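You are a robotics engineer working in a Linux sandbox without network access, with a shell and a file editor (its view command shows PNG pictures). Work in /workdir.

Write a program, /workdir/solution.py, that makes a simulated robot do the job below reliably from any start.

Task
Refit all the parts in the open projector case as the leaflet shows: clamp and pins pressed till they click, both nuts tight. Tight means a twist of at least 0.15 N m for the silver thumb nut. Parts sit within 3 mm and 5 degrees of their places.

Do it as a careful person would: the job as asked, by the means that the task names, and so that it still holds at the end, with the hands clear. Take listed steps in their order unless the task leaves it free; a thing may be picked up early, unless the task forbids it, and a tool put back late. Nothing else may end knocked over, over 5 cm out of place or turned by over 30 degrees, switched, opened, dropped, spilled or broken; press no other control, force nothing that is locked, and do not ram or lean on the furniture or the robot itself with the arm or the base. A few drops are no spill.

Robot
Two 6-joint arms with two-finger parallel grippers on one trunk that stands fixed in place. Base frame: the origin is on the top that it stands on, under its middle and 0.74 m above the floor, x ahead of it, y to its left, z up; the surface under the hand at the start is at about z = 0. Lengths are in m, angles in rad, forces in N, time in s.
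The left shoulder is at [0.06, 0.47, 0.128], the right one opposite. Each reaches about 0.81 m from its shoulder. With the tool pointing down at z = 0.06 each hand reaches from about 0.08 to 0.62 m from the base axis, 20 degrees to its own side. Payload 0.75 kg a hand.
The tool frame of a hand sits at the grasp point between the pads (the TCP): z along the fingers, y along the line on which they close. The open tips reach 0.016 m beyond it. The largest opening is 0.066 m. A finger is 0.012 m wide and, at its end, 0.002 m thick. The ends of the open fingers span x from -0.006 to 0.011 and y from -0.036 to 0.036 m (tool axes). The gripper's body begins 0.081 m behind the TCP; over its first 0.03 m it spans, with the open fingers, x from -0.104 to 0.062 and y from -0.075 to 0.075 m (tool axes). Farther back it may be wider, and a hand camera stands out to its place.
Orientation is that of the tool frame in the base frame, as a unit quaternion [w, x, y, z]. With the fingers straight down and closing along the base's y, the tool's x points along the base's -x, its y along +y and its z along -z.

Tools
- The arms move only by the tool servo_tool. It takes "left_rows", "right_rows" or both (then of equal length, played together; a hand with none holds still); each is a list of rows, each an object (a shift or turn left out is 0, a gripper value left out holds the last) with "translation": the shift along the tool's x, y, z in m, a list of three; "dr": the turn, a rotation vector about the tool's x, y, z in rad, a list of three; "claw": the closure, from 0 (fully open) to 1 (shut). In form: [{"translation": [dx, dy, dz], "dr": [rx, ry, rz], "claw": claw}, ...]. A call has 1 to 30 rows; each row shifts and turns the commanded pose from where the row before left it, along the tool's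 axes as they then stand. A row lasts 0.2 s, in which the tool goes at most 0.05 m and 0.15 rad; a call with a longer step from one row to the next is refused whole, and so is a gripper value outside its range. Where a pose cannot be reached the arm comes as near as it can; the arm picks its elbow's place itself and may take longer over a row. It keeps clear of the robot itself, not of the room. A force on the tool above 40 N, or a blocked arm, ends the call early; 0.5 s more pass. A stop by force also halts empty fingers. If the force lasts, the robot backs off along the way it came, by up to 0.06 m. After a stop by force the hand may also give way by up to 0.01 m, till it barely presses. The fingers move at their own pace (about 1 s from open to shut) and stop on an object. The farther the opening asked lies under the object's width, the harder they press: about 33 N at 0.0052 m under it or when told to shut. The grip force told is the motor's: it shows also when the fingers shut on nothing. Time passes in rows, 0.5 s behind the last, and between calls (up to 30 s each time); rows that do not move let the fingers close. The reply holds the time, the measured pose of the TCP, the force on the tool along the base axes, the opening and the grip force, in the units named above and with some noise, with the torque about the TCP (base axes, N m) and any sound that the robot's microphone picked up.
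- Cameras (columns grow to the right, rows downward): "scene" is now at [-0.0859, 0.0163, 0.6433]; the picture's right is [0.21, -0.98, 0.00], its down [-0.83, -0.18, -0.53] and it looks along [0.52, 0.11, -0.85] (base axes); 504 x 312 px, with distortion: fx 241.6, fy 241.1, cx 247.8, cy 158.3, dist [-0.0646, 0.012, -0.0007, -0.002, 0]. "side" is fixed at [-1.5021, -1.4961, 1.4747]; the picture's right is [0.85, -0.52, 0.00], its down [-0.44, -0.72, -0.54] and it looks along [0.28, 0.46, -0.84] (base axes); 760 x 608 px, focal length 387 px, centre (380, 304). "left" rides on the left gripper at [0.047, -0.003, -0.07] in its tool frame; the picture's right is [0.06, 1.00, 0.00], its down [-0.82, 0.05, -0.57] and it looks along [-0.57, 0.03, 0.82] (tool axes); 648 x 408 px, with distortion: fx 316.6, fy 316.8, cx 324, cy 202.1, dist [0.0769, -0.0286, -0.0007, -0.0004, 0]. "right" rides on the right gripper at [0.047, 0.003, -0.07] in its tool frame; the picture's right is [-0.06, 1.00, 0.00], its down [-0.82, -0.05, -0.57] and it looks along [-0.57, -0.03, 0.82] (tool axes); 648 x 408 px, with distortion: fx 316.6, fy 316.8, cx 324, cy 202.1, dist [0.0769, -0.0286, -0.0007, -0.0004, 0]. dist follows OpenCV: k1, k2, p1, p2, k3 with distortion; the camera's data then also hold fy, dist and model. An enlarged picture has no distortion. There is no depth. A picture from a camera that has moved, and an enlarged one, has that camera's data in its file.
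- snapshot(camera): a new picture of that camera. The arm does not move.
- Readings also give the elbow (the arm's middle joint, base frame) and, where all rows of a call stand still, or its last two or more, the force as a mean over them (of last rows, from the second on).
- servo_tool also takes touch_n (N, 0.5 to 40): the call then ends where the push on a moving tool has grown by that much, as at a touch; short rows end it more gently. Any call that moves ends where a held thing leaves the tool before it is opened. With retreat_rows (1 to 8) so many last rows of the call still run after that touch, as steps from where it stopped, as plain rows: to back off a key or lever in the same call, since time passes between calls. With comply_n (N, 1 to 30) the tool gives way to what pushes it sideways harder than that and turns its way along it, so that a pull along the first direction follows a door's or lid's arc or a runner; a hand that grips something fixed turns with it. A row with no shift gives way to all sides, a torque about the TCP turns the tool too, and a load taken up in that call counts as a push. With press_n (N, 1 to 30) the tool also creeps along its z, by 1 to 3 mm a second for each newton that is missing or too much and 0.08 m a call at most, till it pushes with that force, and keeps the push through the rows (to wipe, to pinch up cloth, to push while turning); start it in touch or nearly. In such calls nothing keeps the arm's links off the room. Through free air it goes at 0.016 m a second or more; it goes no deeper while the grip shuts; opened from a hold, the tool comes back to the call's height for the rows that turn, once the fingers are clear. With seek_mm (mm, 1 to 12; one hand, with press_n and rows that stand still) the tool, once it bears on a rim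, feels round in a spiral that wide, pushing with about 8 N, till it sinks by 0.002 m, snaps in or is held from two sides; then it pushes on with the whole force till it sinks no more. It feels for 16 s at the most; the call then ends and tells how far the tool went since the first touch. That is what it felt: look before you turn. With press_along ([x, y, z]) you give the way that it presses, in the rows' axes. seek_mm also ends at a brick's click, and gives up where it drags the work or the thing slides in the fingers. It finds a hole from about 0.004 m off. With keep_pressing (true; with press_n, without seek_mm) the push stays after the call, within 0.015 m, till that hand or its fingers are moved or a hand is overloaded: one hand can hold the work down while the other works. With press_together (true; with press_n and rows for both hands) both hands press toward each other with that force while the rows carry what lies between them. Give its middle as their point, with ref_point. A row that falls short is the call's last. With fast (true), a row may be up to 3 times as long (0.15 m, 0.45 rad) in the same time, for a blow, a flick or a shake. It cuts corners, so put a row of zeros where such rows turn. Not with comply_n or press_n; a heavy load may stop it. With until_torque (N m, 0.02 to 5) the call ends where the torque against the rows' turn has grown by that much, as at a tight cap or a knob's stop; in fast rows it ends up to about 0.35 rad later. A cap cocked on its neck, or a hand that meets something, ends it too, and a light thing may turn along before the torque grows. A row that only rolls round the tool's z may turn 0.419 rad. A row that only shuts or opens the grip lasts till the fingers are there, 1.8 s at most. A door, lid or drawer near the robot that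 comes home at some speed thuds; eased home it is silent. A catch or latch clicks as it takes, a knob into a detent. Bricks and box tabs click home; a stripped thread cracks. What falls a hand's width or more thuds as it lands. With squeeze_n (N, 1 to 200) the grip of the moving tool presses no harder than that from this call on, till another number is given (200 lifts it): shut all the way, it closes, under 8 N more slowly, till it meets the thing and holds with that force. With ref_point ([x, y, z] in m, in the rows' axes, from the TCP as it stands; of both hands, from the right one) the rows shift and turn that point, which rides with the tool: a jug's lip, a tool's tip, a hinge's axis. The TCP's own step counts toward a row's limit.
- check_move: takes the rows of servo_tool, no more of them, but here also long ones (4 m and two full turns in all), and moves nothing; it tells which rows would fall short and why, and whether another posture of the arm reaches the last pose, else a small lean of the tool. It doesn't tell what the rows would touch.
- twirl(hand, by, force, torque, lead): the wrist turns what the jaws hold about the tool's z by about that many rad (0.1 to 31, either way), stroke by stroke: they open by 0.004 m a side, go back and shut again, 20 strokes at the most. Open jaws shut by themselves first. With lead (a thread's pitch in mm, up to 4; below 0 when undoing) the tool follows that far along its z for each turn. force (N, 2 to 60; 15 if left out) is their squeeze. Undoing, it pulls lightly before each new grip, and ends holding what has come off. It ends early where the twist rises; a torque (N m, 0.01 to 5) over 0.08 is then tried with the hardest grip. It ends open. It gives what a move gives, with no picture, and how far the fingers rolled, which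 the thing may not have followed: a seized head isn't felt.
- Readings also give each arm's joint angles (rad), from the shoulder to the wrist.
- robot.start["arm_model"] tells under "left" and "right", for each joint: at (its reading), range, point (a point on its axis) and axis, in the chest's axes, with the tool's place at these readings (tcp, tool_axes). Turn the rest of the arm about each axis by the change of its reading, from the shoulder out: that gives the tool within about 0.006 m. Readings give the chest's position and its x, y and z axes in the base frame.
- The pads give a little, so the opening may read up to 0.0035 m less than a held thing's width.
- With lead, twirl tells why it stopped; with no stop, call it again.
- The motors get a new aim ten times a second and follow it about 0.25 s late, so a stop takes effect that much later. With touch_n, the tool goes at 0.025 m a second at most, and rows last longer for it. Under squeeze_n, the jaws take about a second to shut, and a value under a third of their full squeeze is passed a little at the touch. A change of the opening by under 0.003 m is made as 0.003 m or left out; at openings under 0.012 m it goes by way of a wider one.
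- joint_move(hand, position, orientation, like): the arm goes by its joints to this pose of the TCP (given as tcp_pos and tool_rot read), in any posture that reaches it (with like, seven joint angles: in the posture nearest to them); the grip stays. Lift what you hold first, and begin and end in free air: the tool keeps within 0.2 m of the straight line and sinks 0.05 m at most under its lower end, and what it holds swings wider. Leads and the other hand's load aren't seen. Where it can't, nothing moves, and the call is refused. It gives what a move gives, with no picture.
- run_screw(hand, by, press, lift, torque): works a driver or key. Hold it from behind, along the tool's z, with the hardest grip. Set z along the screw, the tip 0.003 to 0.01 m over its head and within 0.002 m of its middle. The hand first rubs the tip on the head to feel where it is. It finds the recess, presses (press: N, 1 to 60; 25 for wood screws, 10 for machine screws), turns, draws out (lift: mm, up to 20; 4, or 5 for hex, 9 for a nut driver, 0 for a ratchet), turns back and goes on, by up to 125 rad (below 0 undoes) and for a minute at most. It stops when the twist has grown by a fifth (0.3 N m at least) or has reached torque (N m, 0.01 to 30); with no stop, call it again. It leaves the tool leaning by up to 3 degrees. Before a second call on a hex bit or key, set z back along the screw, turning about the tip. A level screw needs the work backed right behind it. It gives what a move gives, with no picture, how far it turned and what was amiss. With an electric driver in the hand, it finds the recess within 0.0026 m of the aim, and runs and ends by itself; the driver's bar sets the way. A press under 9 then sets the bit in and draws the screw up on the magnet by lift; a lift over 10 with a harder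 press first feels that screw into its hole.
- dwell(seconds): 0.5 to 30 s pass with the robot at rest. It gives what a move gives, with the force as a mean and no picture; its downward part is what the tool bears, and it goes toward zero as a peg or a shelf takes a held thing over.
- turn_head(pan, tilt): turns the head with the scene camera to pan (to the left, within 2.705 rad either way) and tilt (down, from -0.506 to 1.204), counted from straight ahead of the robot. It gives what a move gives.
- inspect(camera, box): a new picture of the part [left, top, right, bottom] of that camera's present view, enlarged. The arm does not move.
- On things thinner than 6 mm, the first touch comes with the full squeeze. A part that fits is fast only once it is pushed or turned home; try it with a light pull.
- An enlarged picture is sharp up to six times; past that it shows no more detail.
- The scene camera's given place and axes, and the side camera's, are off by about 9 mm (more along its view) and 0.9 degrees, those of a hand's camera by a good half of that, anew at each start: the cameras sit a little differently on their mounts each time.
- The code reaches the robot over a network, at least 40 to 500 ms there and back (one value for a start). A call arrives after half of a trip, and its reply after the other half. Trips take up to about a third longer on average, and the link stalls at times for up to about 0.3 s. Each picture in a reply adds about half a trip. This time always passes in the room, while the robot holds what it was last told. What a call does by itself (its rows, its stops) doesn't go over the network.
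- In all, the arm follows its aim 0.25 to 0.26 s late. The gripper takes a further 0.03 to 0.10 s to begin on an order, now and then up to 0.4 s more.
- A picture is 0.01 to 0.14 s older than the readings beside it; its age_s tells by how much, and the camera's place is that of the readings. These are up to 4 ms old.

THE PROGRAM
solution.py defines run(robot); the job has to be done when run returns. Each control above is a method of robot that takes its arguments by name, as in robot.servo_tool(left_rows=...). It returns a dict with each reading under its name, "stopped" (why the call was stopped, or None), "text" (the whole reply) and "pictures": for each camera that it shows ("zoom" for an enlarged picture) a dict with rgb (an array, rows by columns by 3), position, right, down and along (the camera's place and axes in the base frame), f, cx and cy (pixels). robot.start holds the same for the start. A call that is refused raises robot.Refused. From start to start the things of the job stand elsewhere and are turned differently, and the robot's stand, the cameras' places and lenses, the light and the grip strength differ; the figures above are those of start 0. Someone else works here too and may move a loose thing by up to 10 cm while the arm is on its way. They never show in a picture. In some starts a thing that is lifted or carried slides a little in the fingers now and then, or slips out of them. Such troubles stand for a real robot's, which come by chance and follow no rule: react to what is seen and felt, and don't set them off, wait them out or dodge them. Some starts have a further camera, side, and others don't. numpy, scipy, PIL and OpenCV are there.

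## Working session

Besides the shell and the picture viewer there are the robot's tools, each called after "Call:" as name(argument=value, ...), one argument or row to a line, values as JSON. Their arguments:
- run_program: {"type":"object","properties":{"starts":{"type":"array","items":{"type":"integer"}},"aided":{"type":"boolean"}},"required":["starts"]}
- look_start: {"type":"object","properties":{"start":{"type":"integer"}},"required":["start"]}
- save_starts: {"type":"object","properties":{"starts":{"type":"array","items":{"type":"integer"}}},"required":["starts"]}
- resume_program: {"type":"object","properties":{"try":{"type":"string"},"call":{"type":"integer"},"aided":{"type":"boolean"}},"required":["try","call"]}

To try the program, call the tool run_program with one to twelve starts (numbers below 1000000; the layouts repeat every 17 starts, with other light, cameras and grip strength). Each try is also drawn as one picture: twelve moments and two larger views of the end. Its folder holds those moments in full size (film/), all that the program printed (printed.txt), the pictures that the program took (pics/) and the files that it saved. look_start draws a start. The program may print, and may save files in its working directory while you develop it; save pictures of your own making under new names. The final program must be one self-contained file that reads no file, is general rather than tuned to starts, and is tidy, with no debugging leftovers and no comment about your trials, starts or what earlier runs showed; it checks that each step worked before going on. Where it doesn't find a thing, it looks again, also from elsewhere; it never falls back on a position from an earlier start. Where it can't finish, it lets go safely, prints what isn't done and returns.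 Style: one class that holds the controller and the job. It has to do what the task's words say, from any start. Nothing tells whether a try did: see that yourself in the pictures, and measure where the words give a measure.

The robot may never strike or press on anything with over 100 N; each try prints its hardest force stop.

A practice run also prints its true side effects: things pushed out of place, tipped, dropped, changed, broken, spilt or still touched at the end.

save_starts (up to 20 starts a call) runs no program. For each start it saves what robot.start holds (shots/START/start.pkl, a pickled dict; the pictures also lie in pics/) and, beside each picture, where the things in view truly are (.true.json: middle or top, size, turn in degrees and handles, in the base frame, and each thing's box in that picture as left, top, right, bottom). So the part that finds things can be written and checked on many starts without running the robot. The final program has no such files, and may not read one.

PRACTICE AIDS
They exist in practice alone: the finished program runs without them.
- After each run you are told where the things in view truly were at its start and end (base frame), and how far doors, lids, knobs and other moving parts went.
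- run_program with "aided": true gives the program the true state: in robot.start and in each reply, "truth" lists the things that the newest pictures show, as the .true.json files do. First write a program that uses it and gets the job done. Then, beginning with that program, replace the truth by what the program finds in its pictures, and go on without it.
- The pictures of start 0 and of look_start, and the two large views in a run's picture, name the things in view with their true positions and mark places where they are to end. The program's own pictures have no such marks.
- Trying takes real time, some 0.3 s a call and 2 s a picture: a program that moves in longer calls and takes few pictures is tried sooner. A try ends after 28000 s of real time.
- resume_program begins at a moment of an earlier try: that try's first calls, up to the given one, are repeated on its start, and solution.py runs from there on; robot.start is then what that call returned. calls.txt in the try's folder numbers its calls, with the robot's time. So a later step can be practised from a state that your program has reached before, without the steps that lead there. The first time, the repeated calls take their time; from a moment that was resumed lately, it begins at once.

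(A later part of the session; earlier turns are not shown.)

```bash
cd /workdir/dev; cat detect.py; cat trace.txt; cat e1.txt; cat res.sh; cat tr.sh; cat sum.sh; cat st.py; cat ed.py
```

```text
from vision import *
from parts import *


def turned_rests(model, rests, symmetries=(np.eye(4),), step=6.0):
    """Poses of rest in all headings that look different, so close that the model's ends move by `step` mm."""
    poses = []
    for rest in rests:
        span = 360 / sum(abs(rest[2, :3] @ S[:3, :3] @ rest[2, :3] - 1) < 1e-3 for S in symmetries)
        count = int(np.ceil(np.radians(span) * max(model.radius, 25) / step)) if span > 20 else 1
        poses += [turn('z', span * k / count) @ rest for k in range(count)]
    return poses


def leaning(model, rest, axis, degrees):
    T = turn(axis, degrees) @ rest
    return shift(0, 0, -apply(T, model.corners)[:, 2].min()) @ T


def judge(view, model, T, covariance, under, reaches=(8, 5, 3)):
    """Fits a model to a view, and rates how surely it is there (0 to 1)."""
    found = fit([view], model, T, covariance, reaches, [under], rough=0.2 if view.arm else 0)
    match, found.share = colour_match(view, model, found.T, under)
    found.quality = found.score * match * min(1.0, 0.4 + found.share) * min(1.0, found.count / 30)
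    return found


def upright_spread(T, mm, degrees, middle=(0, 0, 0)):
    """The covariance, in the frame T, for deviations along the base's axes and about the point `middle` of T."""
    A = adjoint(inverse(T) @ shift(*apply(T, middle)))
    return A @ spread(mm, degrees) @ A.T


def best_fits(view, model, tries, under, count, mm, degrees):
    """Judges the first few tries that differ from each other."""
    chosen = []
    for _, T in tries:
        apart = [np.linalg.norm(apply(T, model.middle) - apply(other, model.middle)) for other in chosen]
        near = [other for other, d in zip(chosen, apart) if d < 0.6 * model.radius]
        if len(near) < 4 and all(angle(T, other) > 20 or np.abs(T - other)[:3, 3].max() > 12 for other in near):
            chosen.append(T)
            if len(chosen) == count:
                break
    found = [judge(view, model, T, upright_spread(T, mm, degrees, model.middle), under, (12, 8, 5, 3)) for T in chosen]
    return sorted(found, key=lambda f: -f.quality)


def spots_of(view, wanted, colour, reach):
    """Pixels that cover the patches of a colour in the wanted part of a view (a mask a quarter its size)."""
    wanted = wanted & (colour_map(view, colour, 4) > 110)
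    wanted = cv2.morphologyEx(wanted.astype(np.uint8), cv2.MORPH_OPEN, np.ones((2, 2)))
    return spots_in(view, wanted, reach // 4) * 4


def ground_of(view):
    """The points of the table behind every fourth pixel."""
    return on_level(view, np.indices((view.size[::-1] + 3) // 4).transpose(1, 2, 0)[..., ::-1] * 4.0, 0)


def unexplained(view, drawn):
    """Which of every fourth pixel shows neither the table nor what is drawn there."""
    colours = drawn.colours[drawn.face[::4, ::4]]
    known = colour_map(view, WOOD, 4) > 100
    known |= np.isnan(colours[..., 0]) & (drawn.face[::4, ::4] > 0)
    for colour in map(tuple, np.unique(drawn.colours[~np.isnan(drawn.colours[:, 0])], axis=0)):
        rough = colour in (DARK, PAPER)
        here = cv2.dilate((colours == colour).all(2).astype(np.uint8), np.ones((3 + 4 * rough,) * 2)) > 0
        here &= (colour_map(view, colour, 4) > 90) | rough
        if colour in (SLATE, GREY) and here.any():
            level = view.light[::4, ::4, 1]
            here &= level > np.median(level[here]) - 0.25
        known |= here
    return ~known


def covered(view, wanted, model, T):
    """The share of a model's picture that lies in the wanted part of a view."""
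    small = Record(f=view.f / 4, centre=view.centre / 4, size=np.array(wanted.shape[::-1]), T=view.T)
    shown = render(small, [(model, T)]).face > 0
    return (wanted & shown).sum() / max(shown.sum(), 1)


def find_board(view, model, height, wanted, under, facing=180):
    """The best fits of a large thing that stands level on the table, turned by `facing` degrees at the most."""
    rests = [T for T in turned_rests(model, [shift(0, 0, height)], step=11) if angle(T, np.eye(4)) <= facing]
    tries = search(view, model, rests, spots_of(view, wanted, model.palette[0], 64), 64, 5)
    chosen = []
    for _, T in tries:
        if len(chosen) < 8 and all(angle(T, other) > 15 or np.abs(T - other)[:3, 3].max() > 40 for other in chosen):
            chosen.append(T)
    tries = [search(view, model, [T @ turn('z', a + b) for b in range(-4, 5)], pixels(view, apply(T, [model.middle])),
                    20)[0] for T in chosen for a in (0, 180) if a <= facing]
    return best_fits(view, model, sorted(tries, key=lambda t: -t[0]), under, 6, (8, 8, 6), (0.8, 0.8, 1.5))


def walls_in(view):
    """The table's far edges, ahead and to the left, as (outward normal, distance): walls may stand there."""
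    ground, wood, walls = ground_of(view).reshape(-1, 3), colour_map(view, WOOD, 4).ravel() > 128, []
    points = thinned(ground[wood & (np.linalg.norm(ground, axis=1) < 1400)], 6)
    for heading in (0, 90):
        edges = []
        for degrees in np.arange(heading - 8, heading + 8.1, 0.5):
            normal = turn('z', degrees)[:3, 0]
            counts = np.histogram(points @ normal, np.arange(500, 1101, 3))[0]
            drop = np.convolve(counts, np.r_[-np.ones(5), np.ones(5)], 'valid')
            beyond = np.cumsum(counts[::-1])[::-1][5:len(drop) + 5]
            k = (drop - 0.3 * beyond).argmax()
            edges.append(((drop - 0.3 * beyond)[k], normal, 515.0 + 3 * k))
        walls.append(max(edges, key=lambda edge: edge[0])[1:])
    return walls
# ================================================================ development wrapper
import pickle, time, traceback, os
np.set_printoptions(precision=1, suppress=True, linewidth=200)
LOG = open('trace.txt', 'w', buffering=1)
JOINTS = open('joints.txt', 'w', buffering=1)
os.makedirs('ov', exist_ok=True)


class Proxy:
    def __init__(self, robot, start, n):
        self.real, self.start, self.n, self.Refused, self.truth, self.t = robot, start, n, robot.Refused, {}, 0

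    def __getattr__(self, name):
        def call(**kw):
            try:
                r = getattr(self.real, name)(**kw)
            except self.Refused as e:
                say('REFUSED', name, str(e)[:200])
                raise
            finally:
                self.n += 1
            self.t = r.get('time_s', self.t)
            for t in r.get('truth', []):
                self.truth[t['name']] = t
            if name != 'inspect':
                self.last = r
                rows = kw.get('left_rows') or kw.get('right_rows')
                hand = kw.get('hand') or ('left' if 'left_rows' in kw else 'right')
                rest = {k: v for k, v in kw.items() if k not in ('left_rows', 'right_rows', 'position', 'orientation', 'hand')}
                words = [l for l in r['text'].splitlines() if l.split(':')[0] not in r and l.strip()]
                if hand + '_tcp_pos' in r:
                    say('  .', name[:5], hand[0], len(rows) if rows else '', rest or '', np.array(r[hand + '_tcp_pos']) * 1000, 'F', np.array(r[hand + '_ft_force']), 'Mz %.2f' % r[hand + '_moment'][2] if 'until_torque' in kw or abs(r[hand + '_moment'][2]) > .08 else '',
                        'gap %.1f' % (r[hand + '_finger_gap'] * 1000), 'g', r[hand + '_gripper_force'], r['stopped'] or '', ' | '.join(words)[:400],
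                        {k: v for k, v in r.items() if 'sound' in k or 'heard' in k} or '')
            return r
        return call


def say(*a):
    print(P.n, '%.0f' % P.t, *[x for x in a if not (isinstance(x, str) and x == '')], file=LOG)


def brief(T):
    s = step_of(T)
    return '%s %s' % (s[:3], np.degrees(s[3:]))


def picture(view, shown, tag):
    im = (255 * (view.rgb / 255.) ** 0.7).astype(np.uint8)
    for (model, T, under), col in zip(shown, ((0, 255, 0), (255, 0, 255), (0, 200, 255))):
        for u in outline(view, model, T, under, gap=4).uv:
            x, y = np.round(u).astype(int)
            im[y:y + 2, x:x + 2] = col
    cv2.putText(im, tag, (4, 20), 0, 0.7, (255, 255, 0), 2)
    cv2.imwrite(f'ov/{tag}.jpg', im[:, :, ::-1], [1, 88])


ARM = 'command errors covariance sightings sag sense adrift hold q gap width grip'.split()


class Traced(Refitter):
    def dump(self, tag):
        state = dict(start=self.robot.start, n=P.n, parts=[{k: v for k, v in vars(p).items() if k not in ('kind', 'place', 'name')} for p in self.parts],
                     arms=[({k: v for k, v in vars(a).items() if k not in ('part', 'limbs', 'foot')}, a.part and self.parts.index(a.part), a.foot.T) for a in self.arms],
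                     things=[t.T for t in (self.case, self.leaflet, self.rack, self.mat)],
                     rest={k: getattr(self, k) for k in ('walls', 'strange', 'scene', 'casts', 'phantoms') if k != 'phantoms'})
        pickle.dump(state, open(f'state_{P.n}.pkl', 'wb'))
        say('STATE', tag, *[np.round(a.friction / FRICTION, 1) for a in self.arms])

    def restore(self, state):
        for p, d in zip(self.parts, state['parts']):
            vars(p).update(d)
        for a, (d, k, T) in zip(self.arms, state['arms']):
            vars(a).update(d)
            if 'reversals' not in d: a.friction = FRICTION.copy()
            a.command = d['command']
            a.part, a.foot.T = None if k is None else self.parts[k], T
        for t, T in zip((self.case, self.leaflet, self.rack, self.mat), state['things']):
            t.T = T
        vars(self).update(state['rest'])

    def snap(self, *a):
        view = super().snap(*a)
        self.seen = getattr(self, 'seen', [])[-3:] + [view]
        pickle.dump((cv2.imencode('.png', view.rgb)[1], view.f, view.centre, view.T, view.cast), open(f'ov/{P.n}.pkl', 'wb'))
        return view

    def plan(self, part):
        self.dump(part.name)
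        t = time.time()
        step = super().plan(part)
        say('PLAN', part.name, step and (step.action.__name__, step.arm.hand, 'cost %.1f' % step.cost, 'tilt %.0f' % np.degrees(np.arccos(min(1, -step.T[2, 2]))), 'gap', step.gap), '%.0fs' % (time.time() - t))
        return step

    def sight_case(self, view):
        before = view.T
        case = super().sight_case(view)
        say('case', view.arm.hand[0], 'None' if case is None else 'cam moved %s rest %s' % (brief(inverse(before) @ view.T), brief(inverse(self.case.T) @ case)))
        picture(view, [(self.case.model, self.case.T if case is None else case, self.drawing(view, [self.case]))], f'{P.n}case')
        return case

    def sight_fingers(self, arm):
        ok = super().sight_fingers(arm)
        say('fingers', arm.hand[0], ok, arm.errors[6:9], np.degrees(arm.errors[9:12]))
        view = self.seen[-1]
        view.T = mount_of(arm)
        picture(view, [(m, T, None) for m, T in self.fingers(np.eye(4), 60)], f'{P.n}fingers')
        return ok

    def look_at(self, arm, part, *a):
        before = part.T
        found = super().look_at(arm, part, *a)
        say('look', part.name, found, '%.2f' % part.quality, brief(inverse(before) @ part.T))
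        view = self.seen[-1]
        picture(view, [(part.kind.model, part.T, self.drawing(view, [part]))], f'{P.n}look')
        return found

    def look_at_load(self, arm, *a):
        before, part = arm.hold, arm.part
        found = super().look_at_load(arm, *a)
        say('load %.2f' % found, brief(inverse(shift(*TIP)) @ arm.hold @ inverse(before) @ shift(*TIP)))
        for k, view in enumerate(self.seen[-2:]):
            picture(view, [(part.kind.model, part.T, self.drawing(view, [part]))], f'{P.n}load{k}')
        return found

    def check_place(self, arm, part):
        r = super().check_place(arm, part)
        say('PLACED', part.name, part.done, np.round(r, 2).tolist(), self.true_miss(part))
        for k, view in enumerate(self.seen[-2:]):
            if part.T is not None:
                picture(view, [(part.kind.model, part.T, self.drawing(view, [part]))], f'{P.n}place{k}')

    def true_miss(self, part):
        return ''

    def complain(self, trouble):
        say('TROUBLE', trouble)

    def track_case(self, view):
        before = self.case.T
        super().track_case(view)
        if before is not self.case.T:
            say('CASE MOVED', brief(inverse(before) @ self.case.T))

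    def look_round(self, wanted):
        say('LOOK ROUND, missing', [p.name for p in self.parts if p.T is None])
        super().look_round(wanted)
        say('LOOKED ROUND, missing', [p.name for p in self.parts if p.T is None])

    def whole_view(self):
        view = super().whole_view()
        pickle.dump((cv2.imencode('.png', view.rgb)[1], view.f, view.centre, view.T, view.cast), open(f'ov/{P.n}.pkl', 'wb'))
        return view

    def run_through(self, arm, *a, **k):
        r = super().run_through(arm, *a, **k)
        if not arm.adrift:
            print(arm is self.arms[1], *joints_for(arm, arm.command, arm.q), *arm.q, *r[arm.hand + '_ft_force'], *r[arm.hand + '_moment'], file=JOINTS)
        return r

    def bear_down(self, arm, T, force, point):
        r = super().bear_down(arm, T, force, point)
        say('  bear', force, self.miss(arm, T, point))
        return r

    def slide(self, arm, T, *a, **k):
        reply = super().slide(arm, T, *a, **k)
        say('  miss', self.miss(arm, T), 'deg %.1f' % angle(T, tool_at(arm, arm.q)))
        return reply


def begin(robot, resume=None):
    global P
    if resume:
        state = pickle.load(open(resume, 'rb'))
        P = Proxy(robot, state['start'], state['n'])
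        job = Traced(P)
        job.restore(state)
    else:
        P = Proxy(robot, robot.start, 0)
        job = Traced(P)
    return job


def run(robot):
    job = begin(robot, RESUME)
    try:
        main(job)
    except Exception:
        say(traceback.format_exc())
        print(traceback.format_exc()[-90:])
    job.dump('end')




RESUME = None


def main(job):
    if RESUME:
        job.get_ready = lambda: True
        advance = job.advance
        job.advance = lambda part: part.done or advance(part)
    job.work()
    for arm in job.arms:
        say('ARM', arm.hand, np.degrees(arm.errors[:6]), arm.errors[6:9], np.degrees(arm.errors[9:12]), arm.errors[12:15], np.degrees(arm.errors[15:]))
#!/bin/bash
# res.sh RUN_DIR CALL : solution.py resumes from that state
cd /workdir/dev; sed "s#^RESUME = .*#RESUME = '/workdir/runs/$1/state_$2.pkl'#" ${3:-e1}.txt > er.txt; ls /workdir/runs/$1/state_$2.pkl && python make.py er
#!/bin/bash
# tr.sh RUN FROM TO : compact trace
awk -v a=$2 -v b=$3 '$1>=a && $1<=b' /workdir/runs/$1/trace.txt | grep -v "STATE" | sed 's/\. servo //; s/cam moved.*rest//; s/\[ */[/g; s/  */ /g; s/ g [0-9.]*//' | awk '{if($3=="miss"||$3=="bear"){$1="";$2="";sub(/deg.*/,"");printf " |%s", $0} else {$2=""; printf "\n%s", $0}}' | cut -c1-${4:-130}; echo
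#!/bin/bash
# short account of a run: one line a part
for d in /workdir/runs/$1*; do echo "== $(basename $d)"; python - $d/trace.txt <<'PY'
import sys,re
line=''; odd=False
for l in open(sys.argv[1]):
    w=l.split()
    if len(w)<3: continue
    if w[2]=='PLAN':
        m=re.search(r"\('(\w+)', '(\w)",l); line+=' %s:%s'%(w[0],dict(pick_up='p',put_down='d',hand_over='h',fit_in='f',push_in='u').get(m[1],m[1])+m[2].upper() if m else 'NONE')
    elif w[2]=='PLACED':
        m=re.search(r'PLACED (.*) (True|False) \[(.*)\]',l); sc,off,tilt=map(float,m[3].split(',')); ok=m[2]=='True'
        if odd or not ok or off>1.2 or tilt>2.5 or sc<.45 or len(sys.argv)>2: print(line,'->',m[1],'' if ok else 'NOT IN',m[3])
        line=''; odd=False
    elif w[2] in('TROUBLE','LOOK','LOOKED','CASE','REFUSED','NOTE') or 'Error' in l or 'Trouble:' in l: line+=' ['+' '.join(w[:1]+w[2:])[:110]+']'; odd=True
print(line,'| end',l.split()[:2])
PY
done
import pickle,glob,sys
import core
from core import *
np.set_printoptions(precision=1,suppress=True,linewidth=200)
def rdir(run): return glob.glob(f'/workdir/runs/{run}*')[0] if '_' not in str(run) else f'/workdir/runs/{run}'
def job(run,n=None):
    import __main__
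    fs=sorted(int(f.split('_')[-1][:-4]) for f in glob.glob(rdir(run)+'/state_*.pkl')); k=fs[-1] if n is None else max(f for f in fs if f<=n)
    state=pickle.load(open(f'{rdir(run)}/state_{k}.pkl','rb')); J=Refitter(Record(start=state['start'],Refused=Exception))
    for p,d in zip(J.parts,state['parts']): vars(p).update(d)
    for a,(d,k,T) in zip(J.arms,state['arms']): vars(a).update(d); a.part,a.foot.T=None if k is None else J.parts[k],T
    for t,T in zip((J.case,J.leaflet,J.rack,J.mat),state['things']): t.T=T
    vars(J).update(state['rest']); return J
def view(run,n,arm=None):
    png,f,c,T,cast=pickle.load(open(f'{rdir(run)}/ov/{n}.pkl','rb')); v=make_view(cv2.imdecode(png,1),f,c,T,cast); v.arm=arm; return v
def brief(T):
    s=step_of(T); return '%s %s'%(s[:3],np.degrees(s[3:]))
def sub(f,*pairs):
    s=open('/workdir/dev/'+f).read()
    for a,b in zip(pairs[::2],pairs[1::2]):
        assert s.count(a)==1,(f,s.count(a),a[:60]); s=s.replace(a,b)
    open('/workdir/dev/'+f,'w').write(s)
def between(f,a,b,new):
    s=open('/workdir/dev/'+f).read(); i=s.index(a); j=s.index(b,i+1) if b else len(s); open('/workdir/dev/'+f,'w').write(s[:i]+new+s[j:])
```

```bash
cd /workdir/dev; cat vision.py
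```

```text
from geom import *


# ---------------------------------------------------------------- pictures and models in them

WOOD = (180, 137, 88)


def make_view(rgb, f, centre, T, cast=1.0):
    """A picture without distortion, taken from the camera pose T, with its light evened out on the table's wood.
    Where it shows too little wood, the camera's colour cast is taken as given."""
    sample = rgb[::4, ::4].reshape(-1, 3) * cast + 1.0
    warmth, redness = np.log(sample[:, 0] / sample[:, 2]), np.log(sample[:, 0] / sample[:, 1])
    wood = (np.abs(warmth - 0.76) < 0.22) & (np.abs(redness - 0.39 * warmth) < 0.09) & (sample[:, 0] > 60)
    gain = cast * np.full(3, 165 / np.percentile(sample.mean(1), 90))
    if wood.mean() > 0.06:
        gain = WOOD / np.percentile(sample[wood], 60, axis=0)
        gain = cast * gain.mean() * np.clip(gain / gain.mean(), 0.88, 1.13)
    light = np.log(cv2.GaussianBlur(rgb.astype(np.float32), (0, 0), 0.8) * gain.astype(np.float32) + np.float32(20))
    return Record(rgb=rgb, light=light, f=f, centre=np.array(centre, float), T=T, size=np.array(rgb.shape[1::-1]),
                  cast=gain / gain.mean() if wood.mean() > 0.35 else cast, maps={}, arm=None, doubt=0.001)


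def likeness(light, colour):
    """How well pixels go with a colour in any likely shade (0 to 1). A mirror's colour is unknown: not a number."""
    if np.isnan(colour[0]):
        return 1 - 0.4 * likeness(light, WOOD)
    if colour == WOOD:
        red, green, blue = np.moveaxis(np.log(np.exp(light) - 18), -1, 0)
        off = ((red - blue - 0.76) / 0.2) ** 2 + ((red - green - 0.385 * (red - blue)) / 0.055) ** 2
        return 1 / (1 + (off + (np.maximum(4.3 - red, 0) / 0.2) ** 2) ** 3)
    tone = np.log(np.array(colour, np.float32) + 20)
    level, hue = light.mean(-1), tone - tone.mean()
    tint = light - level[..., None]
    depth = np.clip(tint @ hue / (hue @ hue + 1e-6), 0.62, 1.45)
    off = ((tint - depth[..., None] * hue) ** 2).sum(-1) / (0.11 ** 2 + 0.2 ** 2 * (hue @ hue))
    shade = np.maximum(np.abs(level - tone.mean() + 0.15) - 0.45, 0) / 0.2
    return 1 / (1 + 0.25 * (off + shade ** 2) ** 2)


def project(view, points):
    """Pixels of points given in the camera's frame."""
    return points[..., :2] / np.maximum(points[..., 2:], 1e-3) * view.f + view.centre


def pixels(view, points):
    return project(view, apply(inverse(view.T), points))


def rays(view, uv):
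    uv = (np.asarray(uv, float) - view.centre) / view.f
    return np.concatenate([uv, np.ones_like(uv[..., :1])], -1) @ view.T[:3, :3].T


def on_level(view, uv, z):
    """Where the lines of sight through pixels reach the height z."""
    ray = rays(view, uv)
    return view.T[:3, 3] + ray * (z - view.T[2, 3]) / np.minimum(ray[..., 2:], -1e-3)


def cut_near(polygon, near):
    out = []
    for a, b in zip(polygon, np.roll(polygon, -1, 0)):
        if a[2] >= near:
            out.append(a)
        if (a[2] >= near) != (b[2] >= near):
            out.append(a + (b - a) * (near - a[2]) / (b[2] - a[2]))
    return np.array(out)


def render(view, things, under=None):
    """Draws (model, pose) pairs, over an earlier drawing if given. Face 0 is the background."""
    width, height = view.size
    if under is None:
        face, nearness = np.zeros((height, width), np.int32), np.zeros((height, width), np.float32)
        normals, colours, owners = [np.array([[0, 0, 1.0]])], [np.full((1, 3), np.nan)], [[-1]]
    else:
        face, nearness = under.face.copy(), under.nearness.copy()
        normals, colours, owners = [under.normals], [under.colours], [np.full(len(under.normals), -1)]
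    xs = ((np.arange(width) - view.centre[0]) / view.f).astype(np.float32)
    ys = ((np.arange(height) - view.centre[1]) / view.f).astype(np.float32)[:, None]
    firsts = []
    for index, (model, T) in enumerate(things):
        first = sum(map(len, normals))
        firsts.append(first)
        normals.append(model.normals @ T[:3, :3].T)
        colours.append(model.colours)
        owners.append(np.full(len(model.faces), index))
        M = inverse(view.T) @ T
        corners, facing = apply(M, model.corners), model.normals @ M[:3, :3].T
        offset = (facing * apply(M, model.anchors)).sum(1)
        uv = project(view, corners)
        low, high = (op.reduceat(np.c_[uv, corners[:, 2]][model.flat], model.starts) for op in (np.minimum, np.maximum))
        cut = low[:, 2] < 8
        inside = (high[:, :2] >= 0).all(1) & (low[:, :2] < view.size).all(1)
        planes = (facing / np.minimum(offset, -1e-6)[:, None]).astype(np.float32)
        for k in np.flatnonzero((offset < -1e-3) & (high[:, 2] > 8) & (inside | cut)):
            outline = project(view, cut_near(corners[model.faces[k]], 8)) if cut[k] else uv[model.faces[k]]
            lo, hi = (outline.min(0), outline.max(0)) if cut[k] else (low[k], high[k])
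            x0, y0 = max(int(lo[0]), 0), max(int(lo[1]), 0)
            x1, y1 = min(int(hi[0]) + 2, width), min(int(hi[1]) + 2, height)
            if x1 <= x0 or y1 <= y0:
                continue
            mask = np.zeros((y1 - y0, x1 - x0), np.uint8)
            cv2.fillPoly(mask, [((outline - (x0, y0)) * 16).astype(np.int32)], 1, shift=4)
            a, b, c = planes[k]
            depth = np.minimum(a * xs[x0:x1] + (b * ys[y0:y1] + c), np.float32(1 / max(low[k, 2], 8)))
            win = (mask > 0) & (depth > nearness[y0:y1, x0:x1])
            nearness[y0:y1, x0:x1][win] = depth[win]
            face[y0:y1, x0:x1][win] = first + k
    normals, colours = np.concatenate(normals), np.concatenate(colours)
    return Record(face=face, nearness=nearness, normals=normals, colours=colours, firsts=firsts,
                  owner=np.concatenate(owners), tone=np.log(colours * (0.7 + 0.3 * normals[:, 2:]) + 20))


def window(view, model, T, under=None):
    """The part of a view, and of a drawing of it, that a model takes up."""
    uv = pixels(view, apply(T, model.corners))
    low = np.clip(uv.min(0) - 12, 0, view.size - 2).astype(int)
    high = np.clip(uv.max(0) + 12, low + 2, view.size).astype(int)
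    area = np.s_[low[1]:high[1], low[0]:high[0]]
    if under is not None:
        under = Record(**{**vars(under), 'face': under.face[area], 'nearness': under.nearness[area]})
    return Record(f=view.f, T=view.T, centre=view.centre - low, size=high - low, corner=low, area=area), under


def outline(view, model, T, under=None, gap=4.0):
    """The points of a model's edges that should show in a view, about `gap` pixels apart."""
    view, under = window(view, model, T, under)
    drawn = render(view, [(model, T)], under)
    M = inverse(view.T) @ T
    front = (model.normals * (apply(inverse(M), np.zeros(3)) - model.anchors)).sum(1) > 0
    a, b = front[model.sides].T
    index = np.flatnonzero(np.where(model.sharp, a | b, a != b))
    points = apply(M, model.points[index])
    uv = project(view, points)
    keep = (points[:, 2] > 10) & (uv > 4).all(1) & (uv < view.size - 5).all(1)
    index, points, uv = index[keep], points[keep], uv[keep]
    along = (project(view, points + 0.01 * model.tangents[index] @ M[:3, :3].T) - uv) * 100
    across = unit(along)[:, ::-1] * (1, -1)
    faces, depths = [], []
    for side in (-1.6, 1.6):
        u, v = np.round(uv + side * across).astype(int).T
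        faces.append(drawn.face[v, u])
        depths.append(1 / np.maximum(drawn.nearness[v, u], 1e-5) - points[:, 2])
    slack = 0.6 + 5 * points[:, 2] / view.f
    own = [(face[:, None] == model.sides[index] + drawn.firsts[0]).any(1) for face in faces]
    close = [(np.abs(depth) < slack) & (drawn.owner[face] == 0) for face, depth in zip(faces, depths)]
    seen = (own[0] | own[1] | ((close[0] | close[1]) & ~model.sharp[index]))
    seen &= (own[0] | (depths[0] > -slack)) & (own[1] | (depths[1] > -slack))
    contrast = drawn.tone[faces[1]] - drawn.tone[faces[0]]
    differs = ((drawn.normals[faces[0]] * drawn.normals[faces[1]]).sum(1) < 0.95) \
        | ~(np.abs(contrast).max(1) < 0.1) | (np.abs(depths[0] - depths[1]) > 2 * slack)
    keep = np.flatnonzero(seen & differs & (np.linalg.norm(along, axis=1) > 0.2 * view.f / points[:, 2]))
    cell = np.c_[uv[keep] // gap, np.round(across[keep] * np.sign(across[keep] @ (1, 0.3))[:, None] * 1.5)]
    keep = keep[np.unique(cell @ (1e7, 1e3, 10, 1), return_index=True)[1]]
    return Record(index=index[keep], points=model.points[index[keep]], uv=uv[keep] + view.corner,
                  across=across[keep], contrast=np.nan_to_num(contrast[keep]), drawn=drawn, window=view)


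def slopes(view, T, points, across):
    """How many pixels edge points move across their edges for a small step of the model."""
    M = inverse(view.T) @ T
    p = apply(M, points)
    pull = np.c_[across, -(across * p[:, :2]).sum(1) / p[:, 2]] * (view.f / p[:, 2:]) @ M[:3, :3]
    return np.c_[pull, np.cross(points, pull)]


def edges_near(view, line, reach, most=5):
    """The strongest steps of brightness across each edge point: their offsets and strengths (0 to 1)."""
    offsets = np.arange(-reach - 2, reach + 3, dtype=np.float32)
    centre = line.uv[:, None] + offsets[:, None] * line.across[:, None]
    along = (line.across[:, ::-1] * (1, -1))[:, None]
    profile = sum(cv2.remap(view.light, (centre + t * along).astype(np.float32), None, cv2.INTER_LINEAR,
                            borderMode=cv2.BORDER_REPLICATE) for t in (-1.5, 0, 1.5)) / 3
    slope = (profile[:, 2:] - profile[:, :-2]) / 2
    size = np.sqrt((slope ** 2).mean(2))
    left, mid, right = size[:, :-2], size[:, 1:-1], size[:, 2:]
    place = offsets[2:-2] + 0.5 * (right - left) / np.maximum(2 * mid - left - right, 1e-6)
    agree = (unit(slope[:, 1:-1]) * unit(line.contrast)[:, None]).sum(2)
    sure = np.clip(np.linalg.norm(line.contrast, axis=1) / 0.4, 0, 1)[:, None]
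    strength = mid ** 2 / (mid ** 2 + 0.022 ** 2) * (1 - 0.42 * sure * (1 - agree)) * ((mid >= left) & (mid > right))
    best = np.argsort(-strength * (1 - 0.3 * np.abs(offsets[2:-2]) / reach), 1)[:, :most]
    strength = np.take_along_axis(strength, best, 1)
    return np.take_along_axis(place, best, 1) * (strength > 0), strength


def settle_edges(J, places, strengths, noise, prior, drift, widths):
    """The step that lays edge points on the steps found near them, by annealed soft matching."""
    step, information = np.zeros(J.shape[1]), prior
    for width in widths:
        error = places - (J @ step)[:, None]
        match = strengths * np.exp(-0.5 * (error / width) ** 2)
        match /= (match.sum(1, keepdims=True) + 0.25) * (4 * width ** 2 + noise[:, None])
        information = J.T @ (J * match.sum(1, keepdims=True)) + prior
        step += np.linalg.solve(information, J.T @ (match * error).sum(1) - prior @ (drift + step))
    return step, information


def fit(views, model, T, covariance, reaches=(8, 4), unders=None, expected=None, gap=4.0, rough=0.0):
    """Refines a model's pose on the edges in views. The pose is expected at `expected` (else T), with the given
    covariance in the model's frame. Each edge of the model may be off by `rough` mm, and each view by its doubt."""
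    expected, offsets = T if expected is None else expected, np.zeros(2 * len(views))
    prior = np.diag(np.r_[np.zeros(6), np.repeat([view.doubt for view in views], 2) ** -2.0])
    prior[:6, :6] = np.linalg.inv(covariance)
    for reach in reaches:
        rows = []
        for k, (view, under) in enumerate(zip(views, unders or [None] * len(views))):
            line = outline(view, model, T, under, gap)
            if len(line.uv):
                scale = view.f / apply(inverse(view.T) @ T, line.points)[:, 2]
                aside = np.kron(np.eye(len(views))[k], line.across * scale[:, None])
                line.uv = line.uv + scale[:, None] * offsets[2 * k:2 * k + 2]
                edge = model.edge_of[line.index]
                rows.append((np.c_[slopes(view, T, line.points, line.across), aside], *edges_near(view, line, reach),
                             np.maximum(np.bincount(edge)[edge] / 2, 3) * (rough * scale) ** 2))
        if not rows:
            return Record(T=T, covariance=covariance, score=0.0, count=0)
        J, places, strengths, noise = map(np.concatenate, zip(*rows))
        step, information = settle_edges(J, places, strengths, noise, prior,
                                         np.r_[step_of(inverse(expected) @ T), offsets], np.geomspace(reach / 2.2, 0.7, 14))
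        T, offsets = T @ nudge(step[:6]), offsets + step[6:]
    slack = 0.9 + 0.15 * np.sqrt(noise)[:, None] * bool(rough)
    hit = (strengths * np.exp(-0.5 * ((places - (J @ step)[:, None]) / slack) ** 2)).max(1)
    return Record(T=T, covariance=np.linalg.inv(information)[:6, :6], score=hit.mean(), count=len(hit))


def colour_match(view, model, T, under=None):
    """How well a model's colours go with a view, and the share of the model that is not hidden there."""
    part, under = window(view, model, T, under)
    drawn = render(part, [(model, T)], under)
    seen = drawn.owner[drawn.face] == 0
    if seen.sum() < 20:
        return 0.0, 0.0
    every = 1 + seen.sum() // 3000
    light, kinds = view.light[part.area][seen][::every], model.kinds[drawn.face[seen][::every] - drawn.firsts[0]]
    match = sum(likeness(light[kinds == k], model.palette[k]).sum() for k in np.unique(kinds)) / len(kinds)
    hull = cv2.convexHull(pixels(view, apply(T, model.corners)).astype(np.float32))
    frame = (np.array([(0, 0), (1, 0), (1, 1), (0, 1)]) * view.size).astype(np.float32)
    framed = cv2.intersectConvexConvex(hull, frame)[0] / max(cv2.contourArea(hull), 1)
    return float(match), framed * seen.sum() / np.count_nonzero(render(part, [(model, T)]).face)


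# ---------------------------------------------------------------- finding things

def shrunk(picture, scale):
    return cv2.blur(picture, (scale | 1, scale | 1))[::scale, ::scale]


def edge_maps(view, scale):
    """For 8 directions, how clearly the picture has such an edge at each of its `scale` times larger pixels."""
    if 'edges' not in view.maps:
        gx, gy = (cv2.Sobel(view.light, cv2.CV_32F, *d, scale=1 / 8) for d in ((1, 0), (0, 1)))
        best = (gx ** 2 + gy ** 2).argmax(2)[..., None]
        gx, gy = (np.take_along_axis(g, best, 2)[..., 0] for g in (gx, gy))
        size = gx ** 2 + gy ** 2
        size, direction = size / (size + 0.035 ** 2), np.arctan2(gy, gx)
        view.maps['edges'] = [(size * np.cos(direction - np.float32(k * np.pi / 8)) ** 10 * 255).astype(np.uint8)
                              for k in range(8)]
    if scale not in view.maps:
        wide = np.ones((scale | 1, scale | 1))
        view.maps[scale] = [cv2.GaussianBlur(cv2.dilate(m, wide)[::scale, ::scale], (0, 0), 0.8)
                            for m in view.maps['edges']]
    return view.maps[scale]


def colour_map(view, colour, scale):
    key = (scale, *np.nan_to_num(colour))
    if key not in view.maps:
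        view.maps[key] = (likeness(shrunk(view.light, scale), colour) * 255).astype(np.uint8)
    return view.maps[key]


def template(model, direction):
    """Points on a model's edges and faces that show from about this direction in its frame."""
    key = tuple(np.round(unit(direction) * 4.5))
    if key not in model.templates:
        along = -unit(key)
        right = unit(np.cross(along, (0.31, 0.53, 0.79)))
        T = pose(np.c_[right, np.cross(along, right), along], model.middle - 8 * model.radius * along)
        half = int(70 + 0.8 * min(model.radius, 200))
        view = Record(f=7.5 * half, centre=np.array([half + 10.0] * 2), size=np.array([2 * half + 20] * 2), T=T)
        line = outline(view, model, np.eye(4), gap=5)
        edge = line.index[np.linspace(0, len(line.index) - 1, min(len(line.index), half)).astype(int)]
        v, u = np.nonzero(cv2.erode((line.drawn.face > 0).astype(np.uint8), np.ones((3, 3))))
        v, u = (a[(np.arange(48) * len(a) / 48).astype(int)] for a in (v, u))
        inner = T[:3, 3] + rays(line.window, np.c_[u, v]) / line.drawn.nearness[v, u][:, None]
        model.templates[key] = Record(points=np.r_[model.points[edge], inner], tangents=model.tangents[edge],
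                                      kinds=model.kinds[line.drawn.face[v, u] - 1])
    return model.templates[key]


def search(view, model, rests, spots, reach, grain=2.5):
    """Tries a model in each of the poses `rests`, carried over the table to within `reach` pixels of each of the
    pixels `spots`. Gives the best (score, pose) of each try, the best first. `grain` is the step in mm."""
    if not len(spots):
        return []
    far = np.median(apply(inverse(view.T), on_level(view, spots, 0))[:, 2])
    scale = int(np.clip(round(grain * view.f / far), 2, 10))
    r = int(np.ceil(reach / scale))
    maps = np.array(edge_maps(view, scale) + [colour_map(view, c, scale) for c in model.palette])
    maps = np.pad(maps, ((0, 0), (2 * r + 1, 2 * r + 1), (2 * r + 1, 2 * r + 1)), constant_values=40)
    patches = np.lib.stride_tricks.sliding_window_view(maps, (2 * r + 1, 2 * r + 1), (1, 2))
    last, back, found = np.array(patches.shape[:0:-1][2:]) - 1, inverse(view.T), []
    for rest in rests:
        middle = apply(rest, model.middle)
        for spot, place in zip(spots, on_level(view, spots, middle[2])):
            M = back @ shift(*(place - middle)) @ rest
            shape = template(model, -M[:3, :3].T @ M[:3, 3] - model.middle)
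            points, n = apply(M, shape.points), len(shape.tangents)
            along = shape.tangents @ M[:3, :3].T
            along = along[:, :2] - points[:n, :2] * (along[:, 2:] / points[:n, 2:])
            layers = np.r_[np.round(np.arctan2(along[:, 0], -along[:, 1]) * 8 / np.pi).astype(int) % 8, shape.kinds + 8]
            u, v = np.clip(np.round(project(view, points) / scale).astype(int) + r + 1, 0, last).T
            answers = patches[layers, v, u]
            score = answers[:n].sum(0, np.uint16).astype(np.float32) * answers[n:].sum(0, np.uint16)
            j, i = divmod(int(score.argmax()), 2 * r + 1)
            found.append((score[j, i] / (n * len(shape.kinds) * 255 ** 2), spot + (np.array([i, j]) - r) * scale, rest))
    found.sort(key=lambda f: -f[0])
    return [(score, shift(*(on_level(view, uv, apply(rest, model.middle)[2]) - apply(rest, model.middle))) @ rest)
            for score, uv, rest in found[:300]]


def search_eye(views, models, steps):
    """Of many small steps of a camera, the ones that lay each model best on the edges in its view."""
    score = 0
    for view, model in zip(views, models):
        line, maps = outline(view, model, np.eye(4), gap=8), np.array(edge_maps(view, 4))
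        layers = np.round(np.arctan2(line.across[:, 1], line.across[:, 0]) * 8 / np.pi).astype(int) % 8
        uv = np.round(project(view, apply(inverse(view.T), line.points) - steps[:, None]) / 4).astype(int)
        u, v = np.moveaxis(np.clip(uv, 0, np.array(maps.shape[:0:-1]) - 1), -1, 0)
        score = score + maps[layers, v, u].mean(1)
    return steps[np.argsort(-score)]


def spots_in(view, wanted, reach):
    """Pixels, twice `reach` apart, that cover the wanted part of a view."""
    near = cv2.dilate(wanted.astype(np.uint8), np.ones((2 * reach + 1, 2 * reach + 1)))[reach::2 * reach, reach::2 * reach]
    return np.argwhere(near)[:, ::-1] * 2.0 * reach + reach


def mosaic(whole, tiles):
    """One picture, its focal length and centre, from enlarged parts of the picture `whole`."""
    def mapping(picture, f, centre):
        k = f / picture['f']
        return np.c_[np.eye(2) * k, centre - k * (np.array([picture['cx'], picture['cy']]) - 0.5)]

    k = np.median([tile['f'] for tile in tiles]) / whole['f']
    f, centre = k * whole['f'], k * np.array([whole['cx'], whole['cy']]) - 0.5
    size = tuple(int(k * n) for n in whole['rgb'].shape[1::-1])
    rgb = cv2.warpAffine(whole['rgb'], mapping(whole, f, centre), size, borderMode=cv2.BORDER_REPLICATE)
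    for tile in tiles:
        M = mapping(tile, f, centre)
        inside = cv2.warpAffine(np.ones(tile['rgb'].shape[:2], np.uint8), M, size, flags=cv2.INTER_NEAREST) > 0
        if inside.any():
            sharp = cv2.warpAffine(tile['rgb'], M, size, flags=cv2.INTER_CUBIC, borderMode=cv2.BORDER_REPLICATE)[inside]
            rgb[inside] = np.clip(sharp * (rgb[inside].mean(0) / (sharp.mean(0) + 1e-3)), 0, 255)
    return rgb, f, centre
```

```bash
cd /workdir/dev; tail -n 12 /workdir/runs/020_start16/trace.txt | cut -c1-220; echo; ./tr.sh 020_start16 1235 1275 150 | tail -n 45
```

```text
1288 1746   . servo l 1 [457.9 279.7  88.3] F [1.5 0.2 5.5] gap 23.1 g 33.1
1289 1747   . servo l 2 [457.9 279.7  88.3] F [ 0.9 -0.9  5.1] gap 23.1 g 33.4
1290 1750   . servo l 7 [454.3 279.8 126.4] F [  0.9  -1.8 -15.5] gap 23.5 g 32.6
1290 1750   miss [ 4.2 -0.4 16.8] deg 2.4
1292 1750 load 0.63 [-0.4 -0.2  1. ] [ -1.2 -10.    0.2]
1293 1753   . servo l 28 [472.6 281.  167.4] F [-1.1  0.8 -0.7] gap 0.0 g 26.1 stopped in row 6 (left hand): the held thing left the tool; the commanded pose is now the measured one
1293 1753 TROUBLE the left arm was stopped: stopped in row 6 (left hand): the held thing left the tool; the commanded pose is now the measured one
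1294 1754   . joint l [472.6 281.1 167.4] F [-1.2  0.6  0. ] gap 0.0 g 25.7
1295 1757   . servo l 14 [295.6 438.2 301.5] F [ 4.  -1.1  2.9] gap 0.0 g 26.1
1295 1757 ARM left [-0.5 -0.3  0.   0.8 -0.1  3. ] [ -3.6   0.7 -10.7] [ 0.4 -0.3 -0.3] [ 2.1 -2.1  1.2] [-0.1  0.3  0.   0.  -0.  -0.  -0.   0.1  0. ]
1295 1757 ARM right [-0.9 -0.2  0.2  0.9  2.8  0.9] [-2.2 -1.4 -7.6] [-0.  -0.4  0.3] [11.4 -2.6  0.2] [-0.2  0.   0.6  0.   0.   0.   0.2 -0.1 -0. ]
1295 1757 STATE end [0.8 0.9 1.2 0.5 2.2 1.4] [0.8 1.1 1.1 0.8 1.7 1.7]


1235  l 1 [461.2 275.5 89. ] F [0.5 -0.7 -2.1] gap 34.0 |  miss [-1.1 -0.3 0.5] 
1236  l 1 [460.4 274.5 89.1] F [2.7 -2.2 -1.1] gap 34.0 |  miss [-0.3 0.9 -0.1] 
1237  l 1 [460.4 274.6 89.2] F [4.7 -2.8 -0.3] gap 34.0 |  miss [-0.2 0.8 -0.1] 
1238  l 1 [461.3 274.2 89.3] F [2.9 -1.4 0.4] gap 34.0
1239  l 1 {'squeeze_n': 15} [460.4 274.9 89.3] F [-2. 1. 0.3] gap 24.1
1240  l 27 {'until_torque': 0.1} [460.7 275.5 88.7] F [-0.3 1.7 -0.2] Mz 0.00 gap 24.4
1241  l 1 [460.7 275.4 88.8] F [-3.1 0.2 -1.7] gap 33.4
1242  l 14 [461.2 275.3 89.2] F [1.7 -1. 0.2] gap 33.4
1243  case l [-0.1 -0. -0.1] [-0. -0. -0.1]
1244  l 1 [459.9 276.1 88.6] F [6.4 -3.2 -0.4] gap 33.4 |  miss [0.2 -0.7 0.8] 
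1245  l 1 [460.4 275.8 88.6] F [3.3 -2.7 0.2] gap 33.4
1246  l 1 {'squeeze_n': 15} [459.8 275.9 88.8] F [2. -1.5 0.2] gap 23.9
1247  l 28 {'until_torque': 0.1} [459.7 275.6 88.5] F [-4.6 2.5 -2.2] Mz 0.01 gap 23.7
1248  l 1 [459.8 275.8 88.6] F [1.3 -0.3 0.2] gap 33.6
1249  l 14 [460.5 275.6 89.1] F [3.8 -1.8 0.7] gap 33.6
1250  case l [-0.4 -0.3 0.2] [-0. 0. -0.2]
1251  l 1 [460.4 275.3 89.9] F [-2.7 1.2 -1.6] gap 33.6 |  miss [-0.6 0.2 -0.2] 
1252  l 1 [460.5 275.3 90.1] F [2.2 -1.1 -0.3] gap 33.6
1253  l 1 {'squeeze_n': 15} [460.3 274.8 90.2] F [-2.7 1.7 -0.7] gap 23.7
1254  l 27 {'until_torque': 0.1} [460.5 275.2 89.9] F [0.7 0.1 0. ] Mz 0.09 gap 23.5
1255  l 1 [460.5 275.1 90. ] F [-0.8 -0.1 -0.6] gap 33.6
1256  l 14 [460.8 275.3 90.3] F [1.3 -0.9 -0.2] gap 33.6
1257  case l [-0.2 0.1 0.1] [0. 0. -0.1]
1258  l 1 [460.8 275.3 90.4] F [6.9 -2.4 0.4] gap 33.6 |  miss [-0.7 0. -0.8] 
1259  l 1 [460.7 275.2 90.4] F [1.4 -0.2 -1. ] gap 33.6
1260  l 1 {'squeeze_n': 15} [460.4 274.8 90.8] F [1.7 -1.8 0. ] gap 24.1
1261  l 27 {'until_torque': 0.1} [460.9 271.5 90.7] F [4.5 -4. -0.8] Mz -0.08 gap 23.3 stopped in row 4 (left hand): the torque grew by the amount ask
1262  l 1 {'squeeze_n': 200} [461.1 271.6 90.7] F [4.4 -2.8 -1. ] Mz -0.12 gap 22.7
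1263  l 1 [461. 271.4 90.7] F [4.6 -2.9 -0.2] Mz -0.10 gap 22.7
1264  l 1 [460.9 271.2 90.7] F [4.6 -2.9 0.5] gap 22.3
1265  l 1 [460.9 271. 90.7] F [0.4 -1. -0.6] gap 22.3
1266  l 1 [460.7 270.5 90.8] F [3.2 -2.1 -0.6] gap 22.1
1267  l 1 [460.6 270.2 90.8] F [0.1 -2.1 0.1] gap 21.8
1268  l 1 [460.5 270. 90.8] F [-0.1 -2.3 0.1] gap 21.6
1269  l 1 [460.5 270. 90.8] F [-0.5 -2.5 1.1] gap 21.4
1270  l 1 [460.4 269.8 90.8] F [-0.1 -2.1 -0.9] gap 21.4
1271  l 1 [460.4 269.5 90.8] F [1.7 -3.7 -0.2] gap 21.2
1272  l 1 [460.2 269.1 90.9] F [1.8 -3.7 1.3] Mz 0.12 gap 21.2
1273  l 1 [460.1 268.9 90.9] F [1.9 -2.6 -0.2] Mz 0.13 gap 21.0
1274  l 1 [460. 268.8 90.9] F [1.5 -3.6 -0.1] Mz 0.13 gap 21.0
1275  l 1 [459. 265.8 91.2] F [4.1 -6.5 -0.9] gap 12.6
```

```bash
cd /workdir/dev; cat kin.py | head -125; ls /workdir/shots | head -30; cat t32.py
```

```text
from geom import *


# ---------------------------------------------------------------- the arms

def arm_of(description, chest):
    """An arm's axes with all joints at zero, from the robot's description of it."""
    used = [i for i, axis in enumerate(description['axis']) if np.any(axis)]
    points = (np.array(description['point'])[used] + chest) * 1000
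    axes, angles = unit(np.array(description['axis'])[used]), np.array(description['at'])[used]
    tool = shift(*(np.array(description['tcp']) + chest) * 1000)
    for j in range(6):
        back = shift(*points[j]) @ pose(rotation_of(-axes[j] * angles[j])) @ shift(*-points[j])
        points[j + 1:], axes[j + 1:], tool = apply(back, points[j + 1:]), axes[j + 1:] @ back[:3, :3].T, back @ tool
    return Record(used=used, signs=np.round(axes.sum(1)), limits=np.array(description['range'])[used],
                  shoulder=points[1], upper=points[2] - points[1], fore=points[4, 2] - points[2, 2],
                  reach=tool[2, 3] - points[4, 2])


def links(arm, q):
    """The frames behind each of the six joints; the last one stands at the TCP."""
    offsets = (arm.shoulder, (0, 0, 0), arm.upper, (0, 0, arm.fore), (0, 0, 0), (0, 0, arm.reach))
    T, frames = np.eye(4), []
    for offset, axis, value in zip(offsets, (2, 1, 1, 2, 1, 2), q * arm.signs):
        c, s, (i, j) = np.cos(value), np.sin(value), ((axis + 1) % 3, (axis + 2) % 3)
        joint = shift(*offset)
        joint[i, i], joint[i, j], joint[j, i], joint[j, j] = c, -s, s, c
        T = T @ joint
        frames.append(T)
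    return frames


def jacobian(arm, q):
    """The tool's step, in its own frame, for a turn of each joint."""
    frames = links(arm, q)
    back = inverse(frames[5])
    return np.array([adjoint(back @ T)[:, 3 + axis] for T, axis in zip(frames, (2, 1, 1, 2, 1, 2))]).T * arm.signs


def joints_for(arm, T, near=None):
    """Joint angles, elbow up, for a tool pose: those next to `near`, else with the wrist unflipped.
    They may lie beyond the limits; None if the pose is out of reach."""
    x, y, z = T[:3, 3] - arm.reach * T[:3, 2] - arm.shoulder
    out, upper = np.hypot(x, y), np.hypot(*arm.upper[::2])
    bend = (out ** 2 + z ** 2 - upper ** 2 - arm.fore ** 2) / (2 * upper * arm.fore)
    if abs(bend) >= 1:
        return None
    bend, kink, waist = np.arccos(bend), np.arctan2(*arm.upper[::2]), np.arctan2(y, x)
    lean = np.arctan2(out, z) - np.arctan2(arm.fore * np.sin(bend), upper + arm.fore * np.cos(bend))
    R = rotation_of((0, -lean - bend, 0)) @ rotation_of((0, 0, -waist)) @ T[:3, :3]
    q = np.array([waist, lean - kink, bend + kink, np.arctan2(R[1, 2], R[0, 2]), np.arccos(np.clip(R[2, 2], -1, 1)),
                  np.arctan2(R[2, 1], -R[2, 0])]) * arm.signs
    if near is None:
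        return q
    options = [near + (p - near + np.pi) % (2 * np.pi) - np.pi
               for p in (q, q * (1, 1, 1, 1, -1, 1) + (0, 0, 0, np.pi, 0, np.pi))]
    return min(options, key=lambda p: np.abs(p - near).sum())


def gravity_loads(arm, q):
    """Rough torques of the arm's own weight about its joints, in N m."""
    frames = links(arm, q)
    masses = ((1, arm.upper * (0.3, 0, 0.7), 0.8), (2, (0, 0, 120), 0.7), (3, (0, 0, -30), 0.4),
              (5, (-5, 0, -110), 0.9))
    loads = np.zeros(6)
    for link, centre, mass in masses:
        place = apply(frames[link], centre)
        for j, axis in enumerate((2, 1, 1, 2, 1, 2)[:link + 1]):
            lever = place - frames[j][:3, 3]
            loads[j] += (lever[0] * frames[j][1, axis] - lever[1] * frames[j][0, axis]) * mass * 0.00981
    return loads * arm.signs


# An arm's errors: offsets of its joints, its camera's mount, its base, and the joints' sag under its weight.
ERRORS = np.r_[np.radians([2.5] * 6), 4, 4, 9, np.radians([0.7] * 3), 15, 15, 2, np.radians([0.3, 0.3, 1.5]),
               np.radians([0.001, 0.1, 0.15, 0.4, 0.4, 0.001])]


def true_joints(arm, q):
    return q + arm.errors[:6] + arm.errors[18:] * gravity_loads(arm, q)


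def tool_at(arm, q):
    """Where the tool truly is when the joints read q."""
    return nudge(arm.errors[12:18]) @ links(arm, true_joints(arm, q))[5]


def mount_of(arm):
    return arm.mount @ nudge(arm.errors[6:12])


def readings_for(arm, T, near=None):
    """What the joints read when the tool is truly at T; None if it is out of reach."""
    q = joints_for(arm, inverse(nudge(arm.errors[12:18])) @ T, near)
    return None if q is None else 2 * q - true_joints(arm, q)


def camera_slopes(arm, q):
    """The camera's pose, and its step for a change of each error. Without q: its pose on the tool."""
    mount, H = mount_of(arm), np.zeros((6, 24))
    H[:, 6:12] = np.eye(6)
    if q is None:
        return mount, H
    camera = tool_at(arm, q) @ mount
    H[:, :6], H[:, 12:18] = adjoint(inverse(mount)) @ jacobian(arm, true_joints(arm, q)), adjoint(inverse(camera))
    H[:, 18:] = H[:, :6] * gravity_loads(arm, q)
    return camera, H


def calibrate(arm):
    """Fits an arm's errors to its sightings, each (joint readings, camera pose, covariance)."""
    for _ in range(3):
        information, pull = np.diag(ERRORS ** -2), -arm.errors / ERRORS ** 2
        for q, seen, covariance in arm.sightings:
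            camera, H = camera_slopes(arm, q)
            miss, weight = step_of(inverse(camera) @ seen), np.linalg.inv(covariance)
            if len(arm.sightings) > 6:
                weight /= 1 + miss @ weight @ miss / 40
            information, pull = information + H.T @ weight @ H, pull + H.T @ weight @ miss
        arm.covariance = np.linalg.inv(information)
        arm.errors = arm.errors + arm.covariance @ pull
0
1
10
11
12
13
14
15
16
2
3
4
5
6
7
8
9
from views import load,named,time,pickle
from core import *
import sys
def job(run):
    log=load(run); J=Refitter(Record(start=log[0][2])); J.note(named(log,'whole')[0]['state'])
    J.scene,J.case.T,Ts,J.leaflet.T,J.rack.T,J.mat.T,J.walls,J.strange=pickle.load(open(f'../runs/{run}/stock.pkl','rb'))
    for p,T in zip(J.parts,Ts): p.T=T
    return J
def one(run):
    J=job(run); msg=run[9:]; 
    for p in J.parts:
        t=time.time(); d=''
        for k in range(7):
            if p.T is None: d+='?'; break
            s=J.plan(p)
            if s is None: d+='NONE'; break
            n=s.action.__name__; a=s.arm; d+=f"{dict(pick_up='p',put_down='d',hand_over='h',fit_in='f')[n]}{a.hand[0].upper()}"+(f"{np.degrees(np.arccos(min(1,-s.T[2,2]))):.0f}" if s.T[2,2]>-.96 and n!='hand_over' else '')+(f"({s.cost:.0f})" if s.cost>6 else '')
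            for b in J.arms: b.part=None
            p.T=s.P
            if n in('pick_up','hand_over'): a.part,a.hold,a.width=p,inverse(s.grasp.T),s.grasp.width
            if n=='fit_in': break
        for b in J.arms: b.part=None
        p.T=J.case.T@p.place
        if d!='pLfL' or time.time()-t>5: msg+=f' {p.name[:3] if not p.kind.round else p.name[-3:]}:{d}'+(f'[{time.time()-t:.0f}s]' if time.time()-t>5 else '')
    print(msg,flush=True)
RUNS=[f'009_start{s}' for s in range(9)]+['010_start9','010_start10']
if __name__=='__main__':
    J=job(RUNS[0]); print({p.name:len(J.grasps(p.kind)) for p in J.parts})
    from multiprocessing import Pool
    Pool(2).map(one,[RUNS[int(a)] for a in sys.argv[1:]] or RUNS,1)
```

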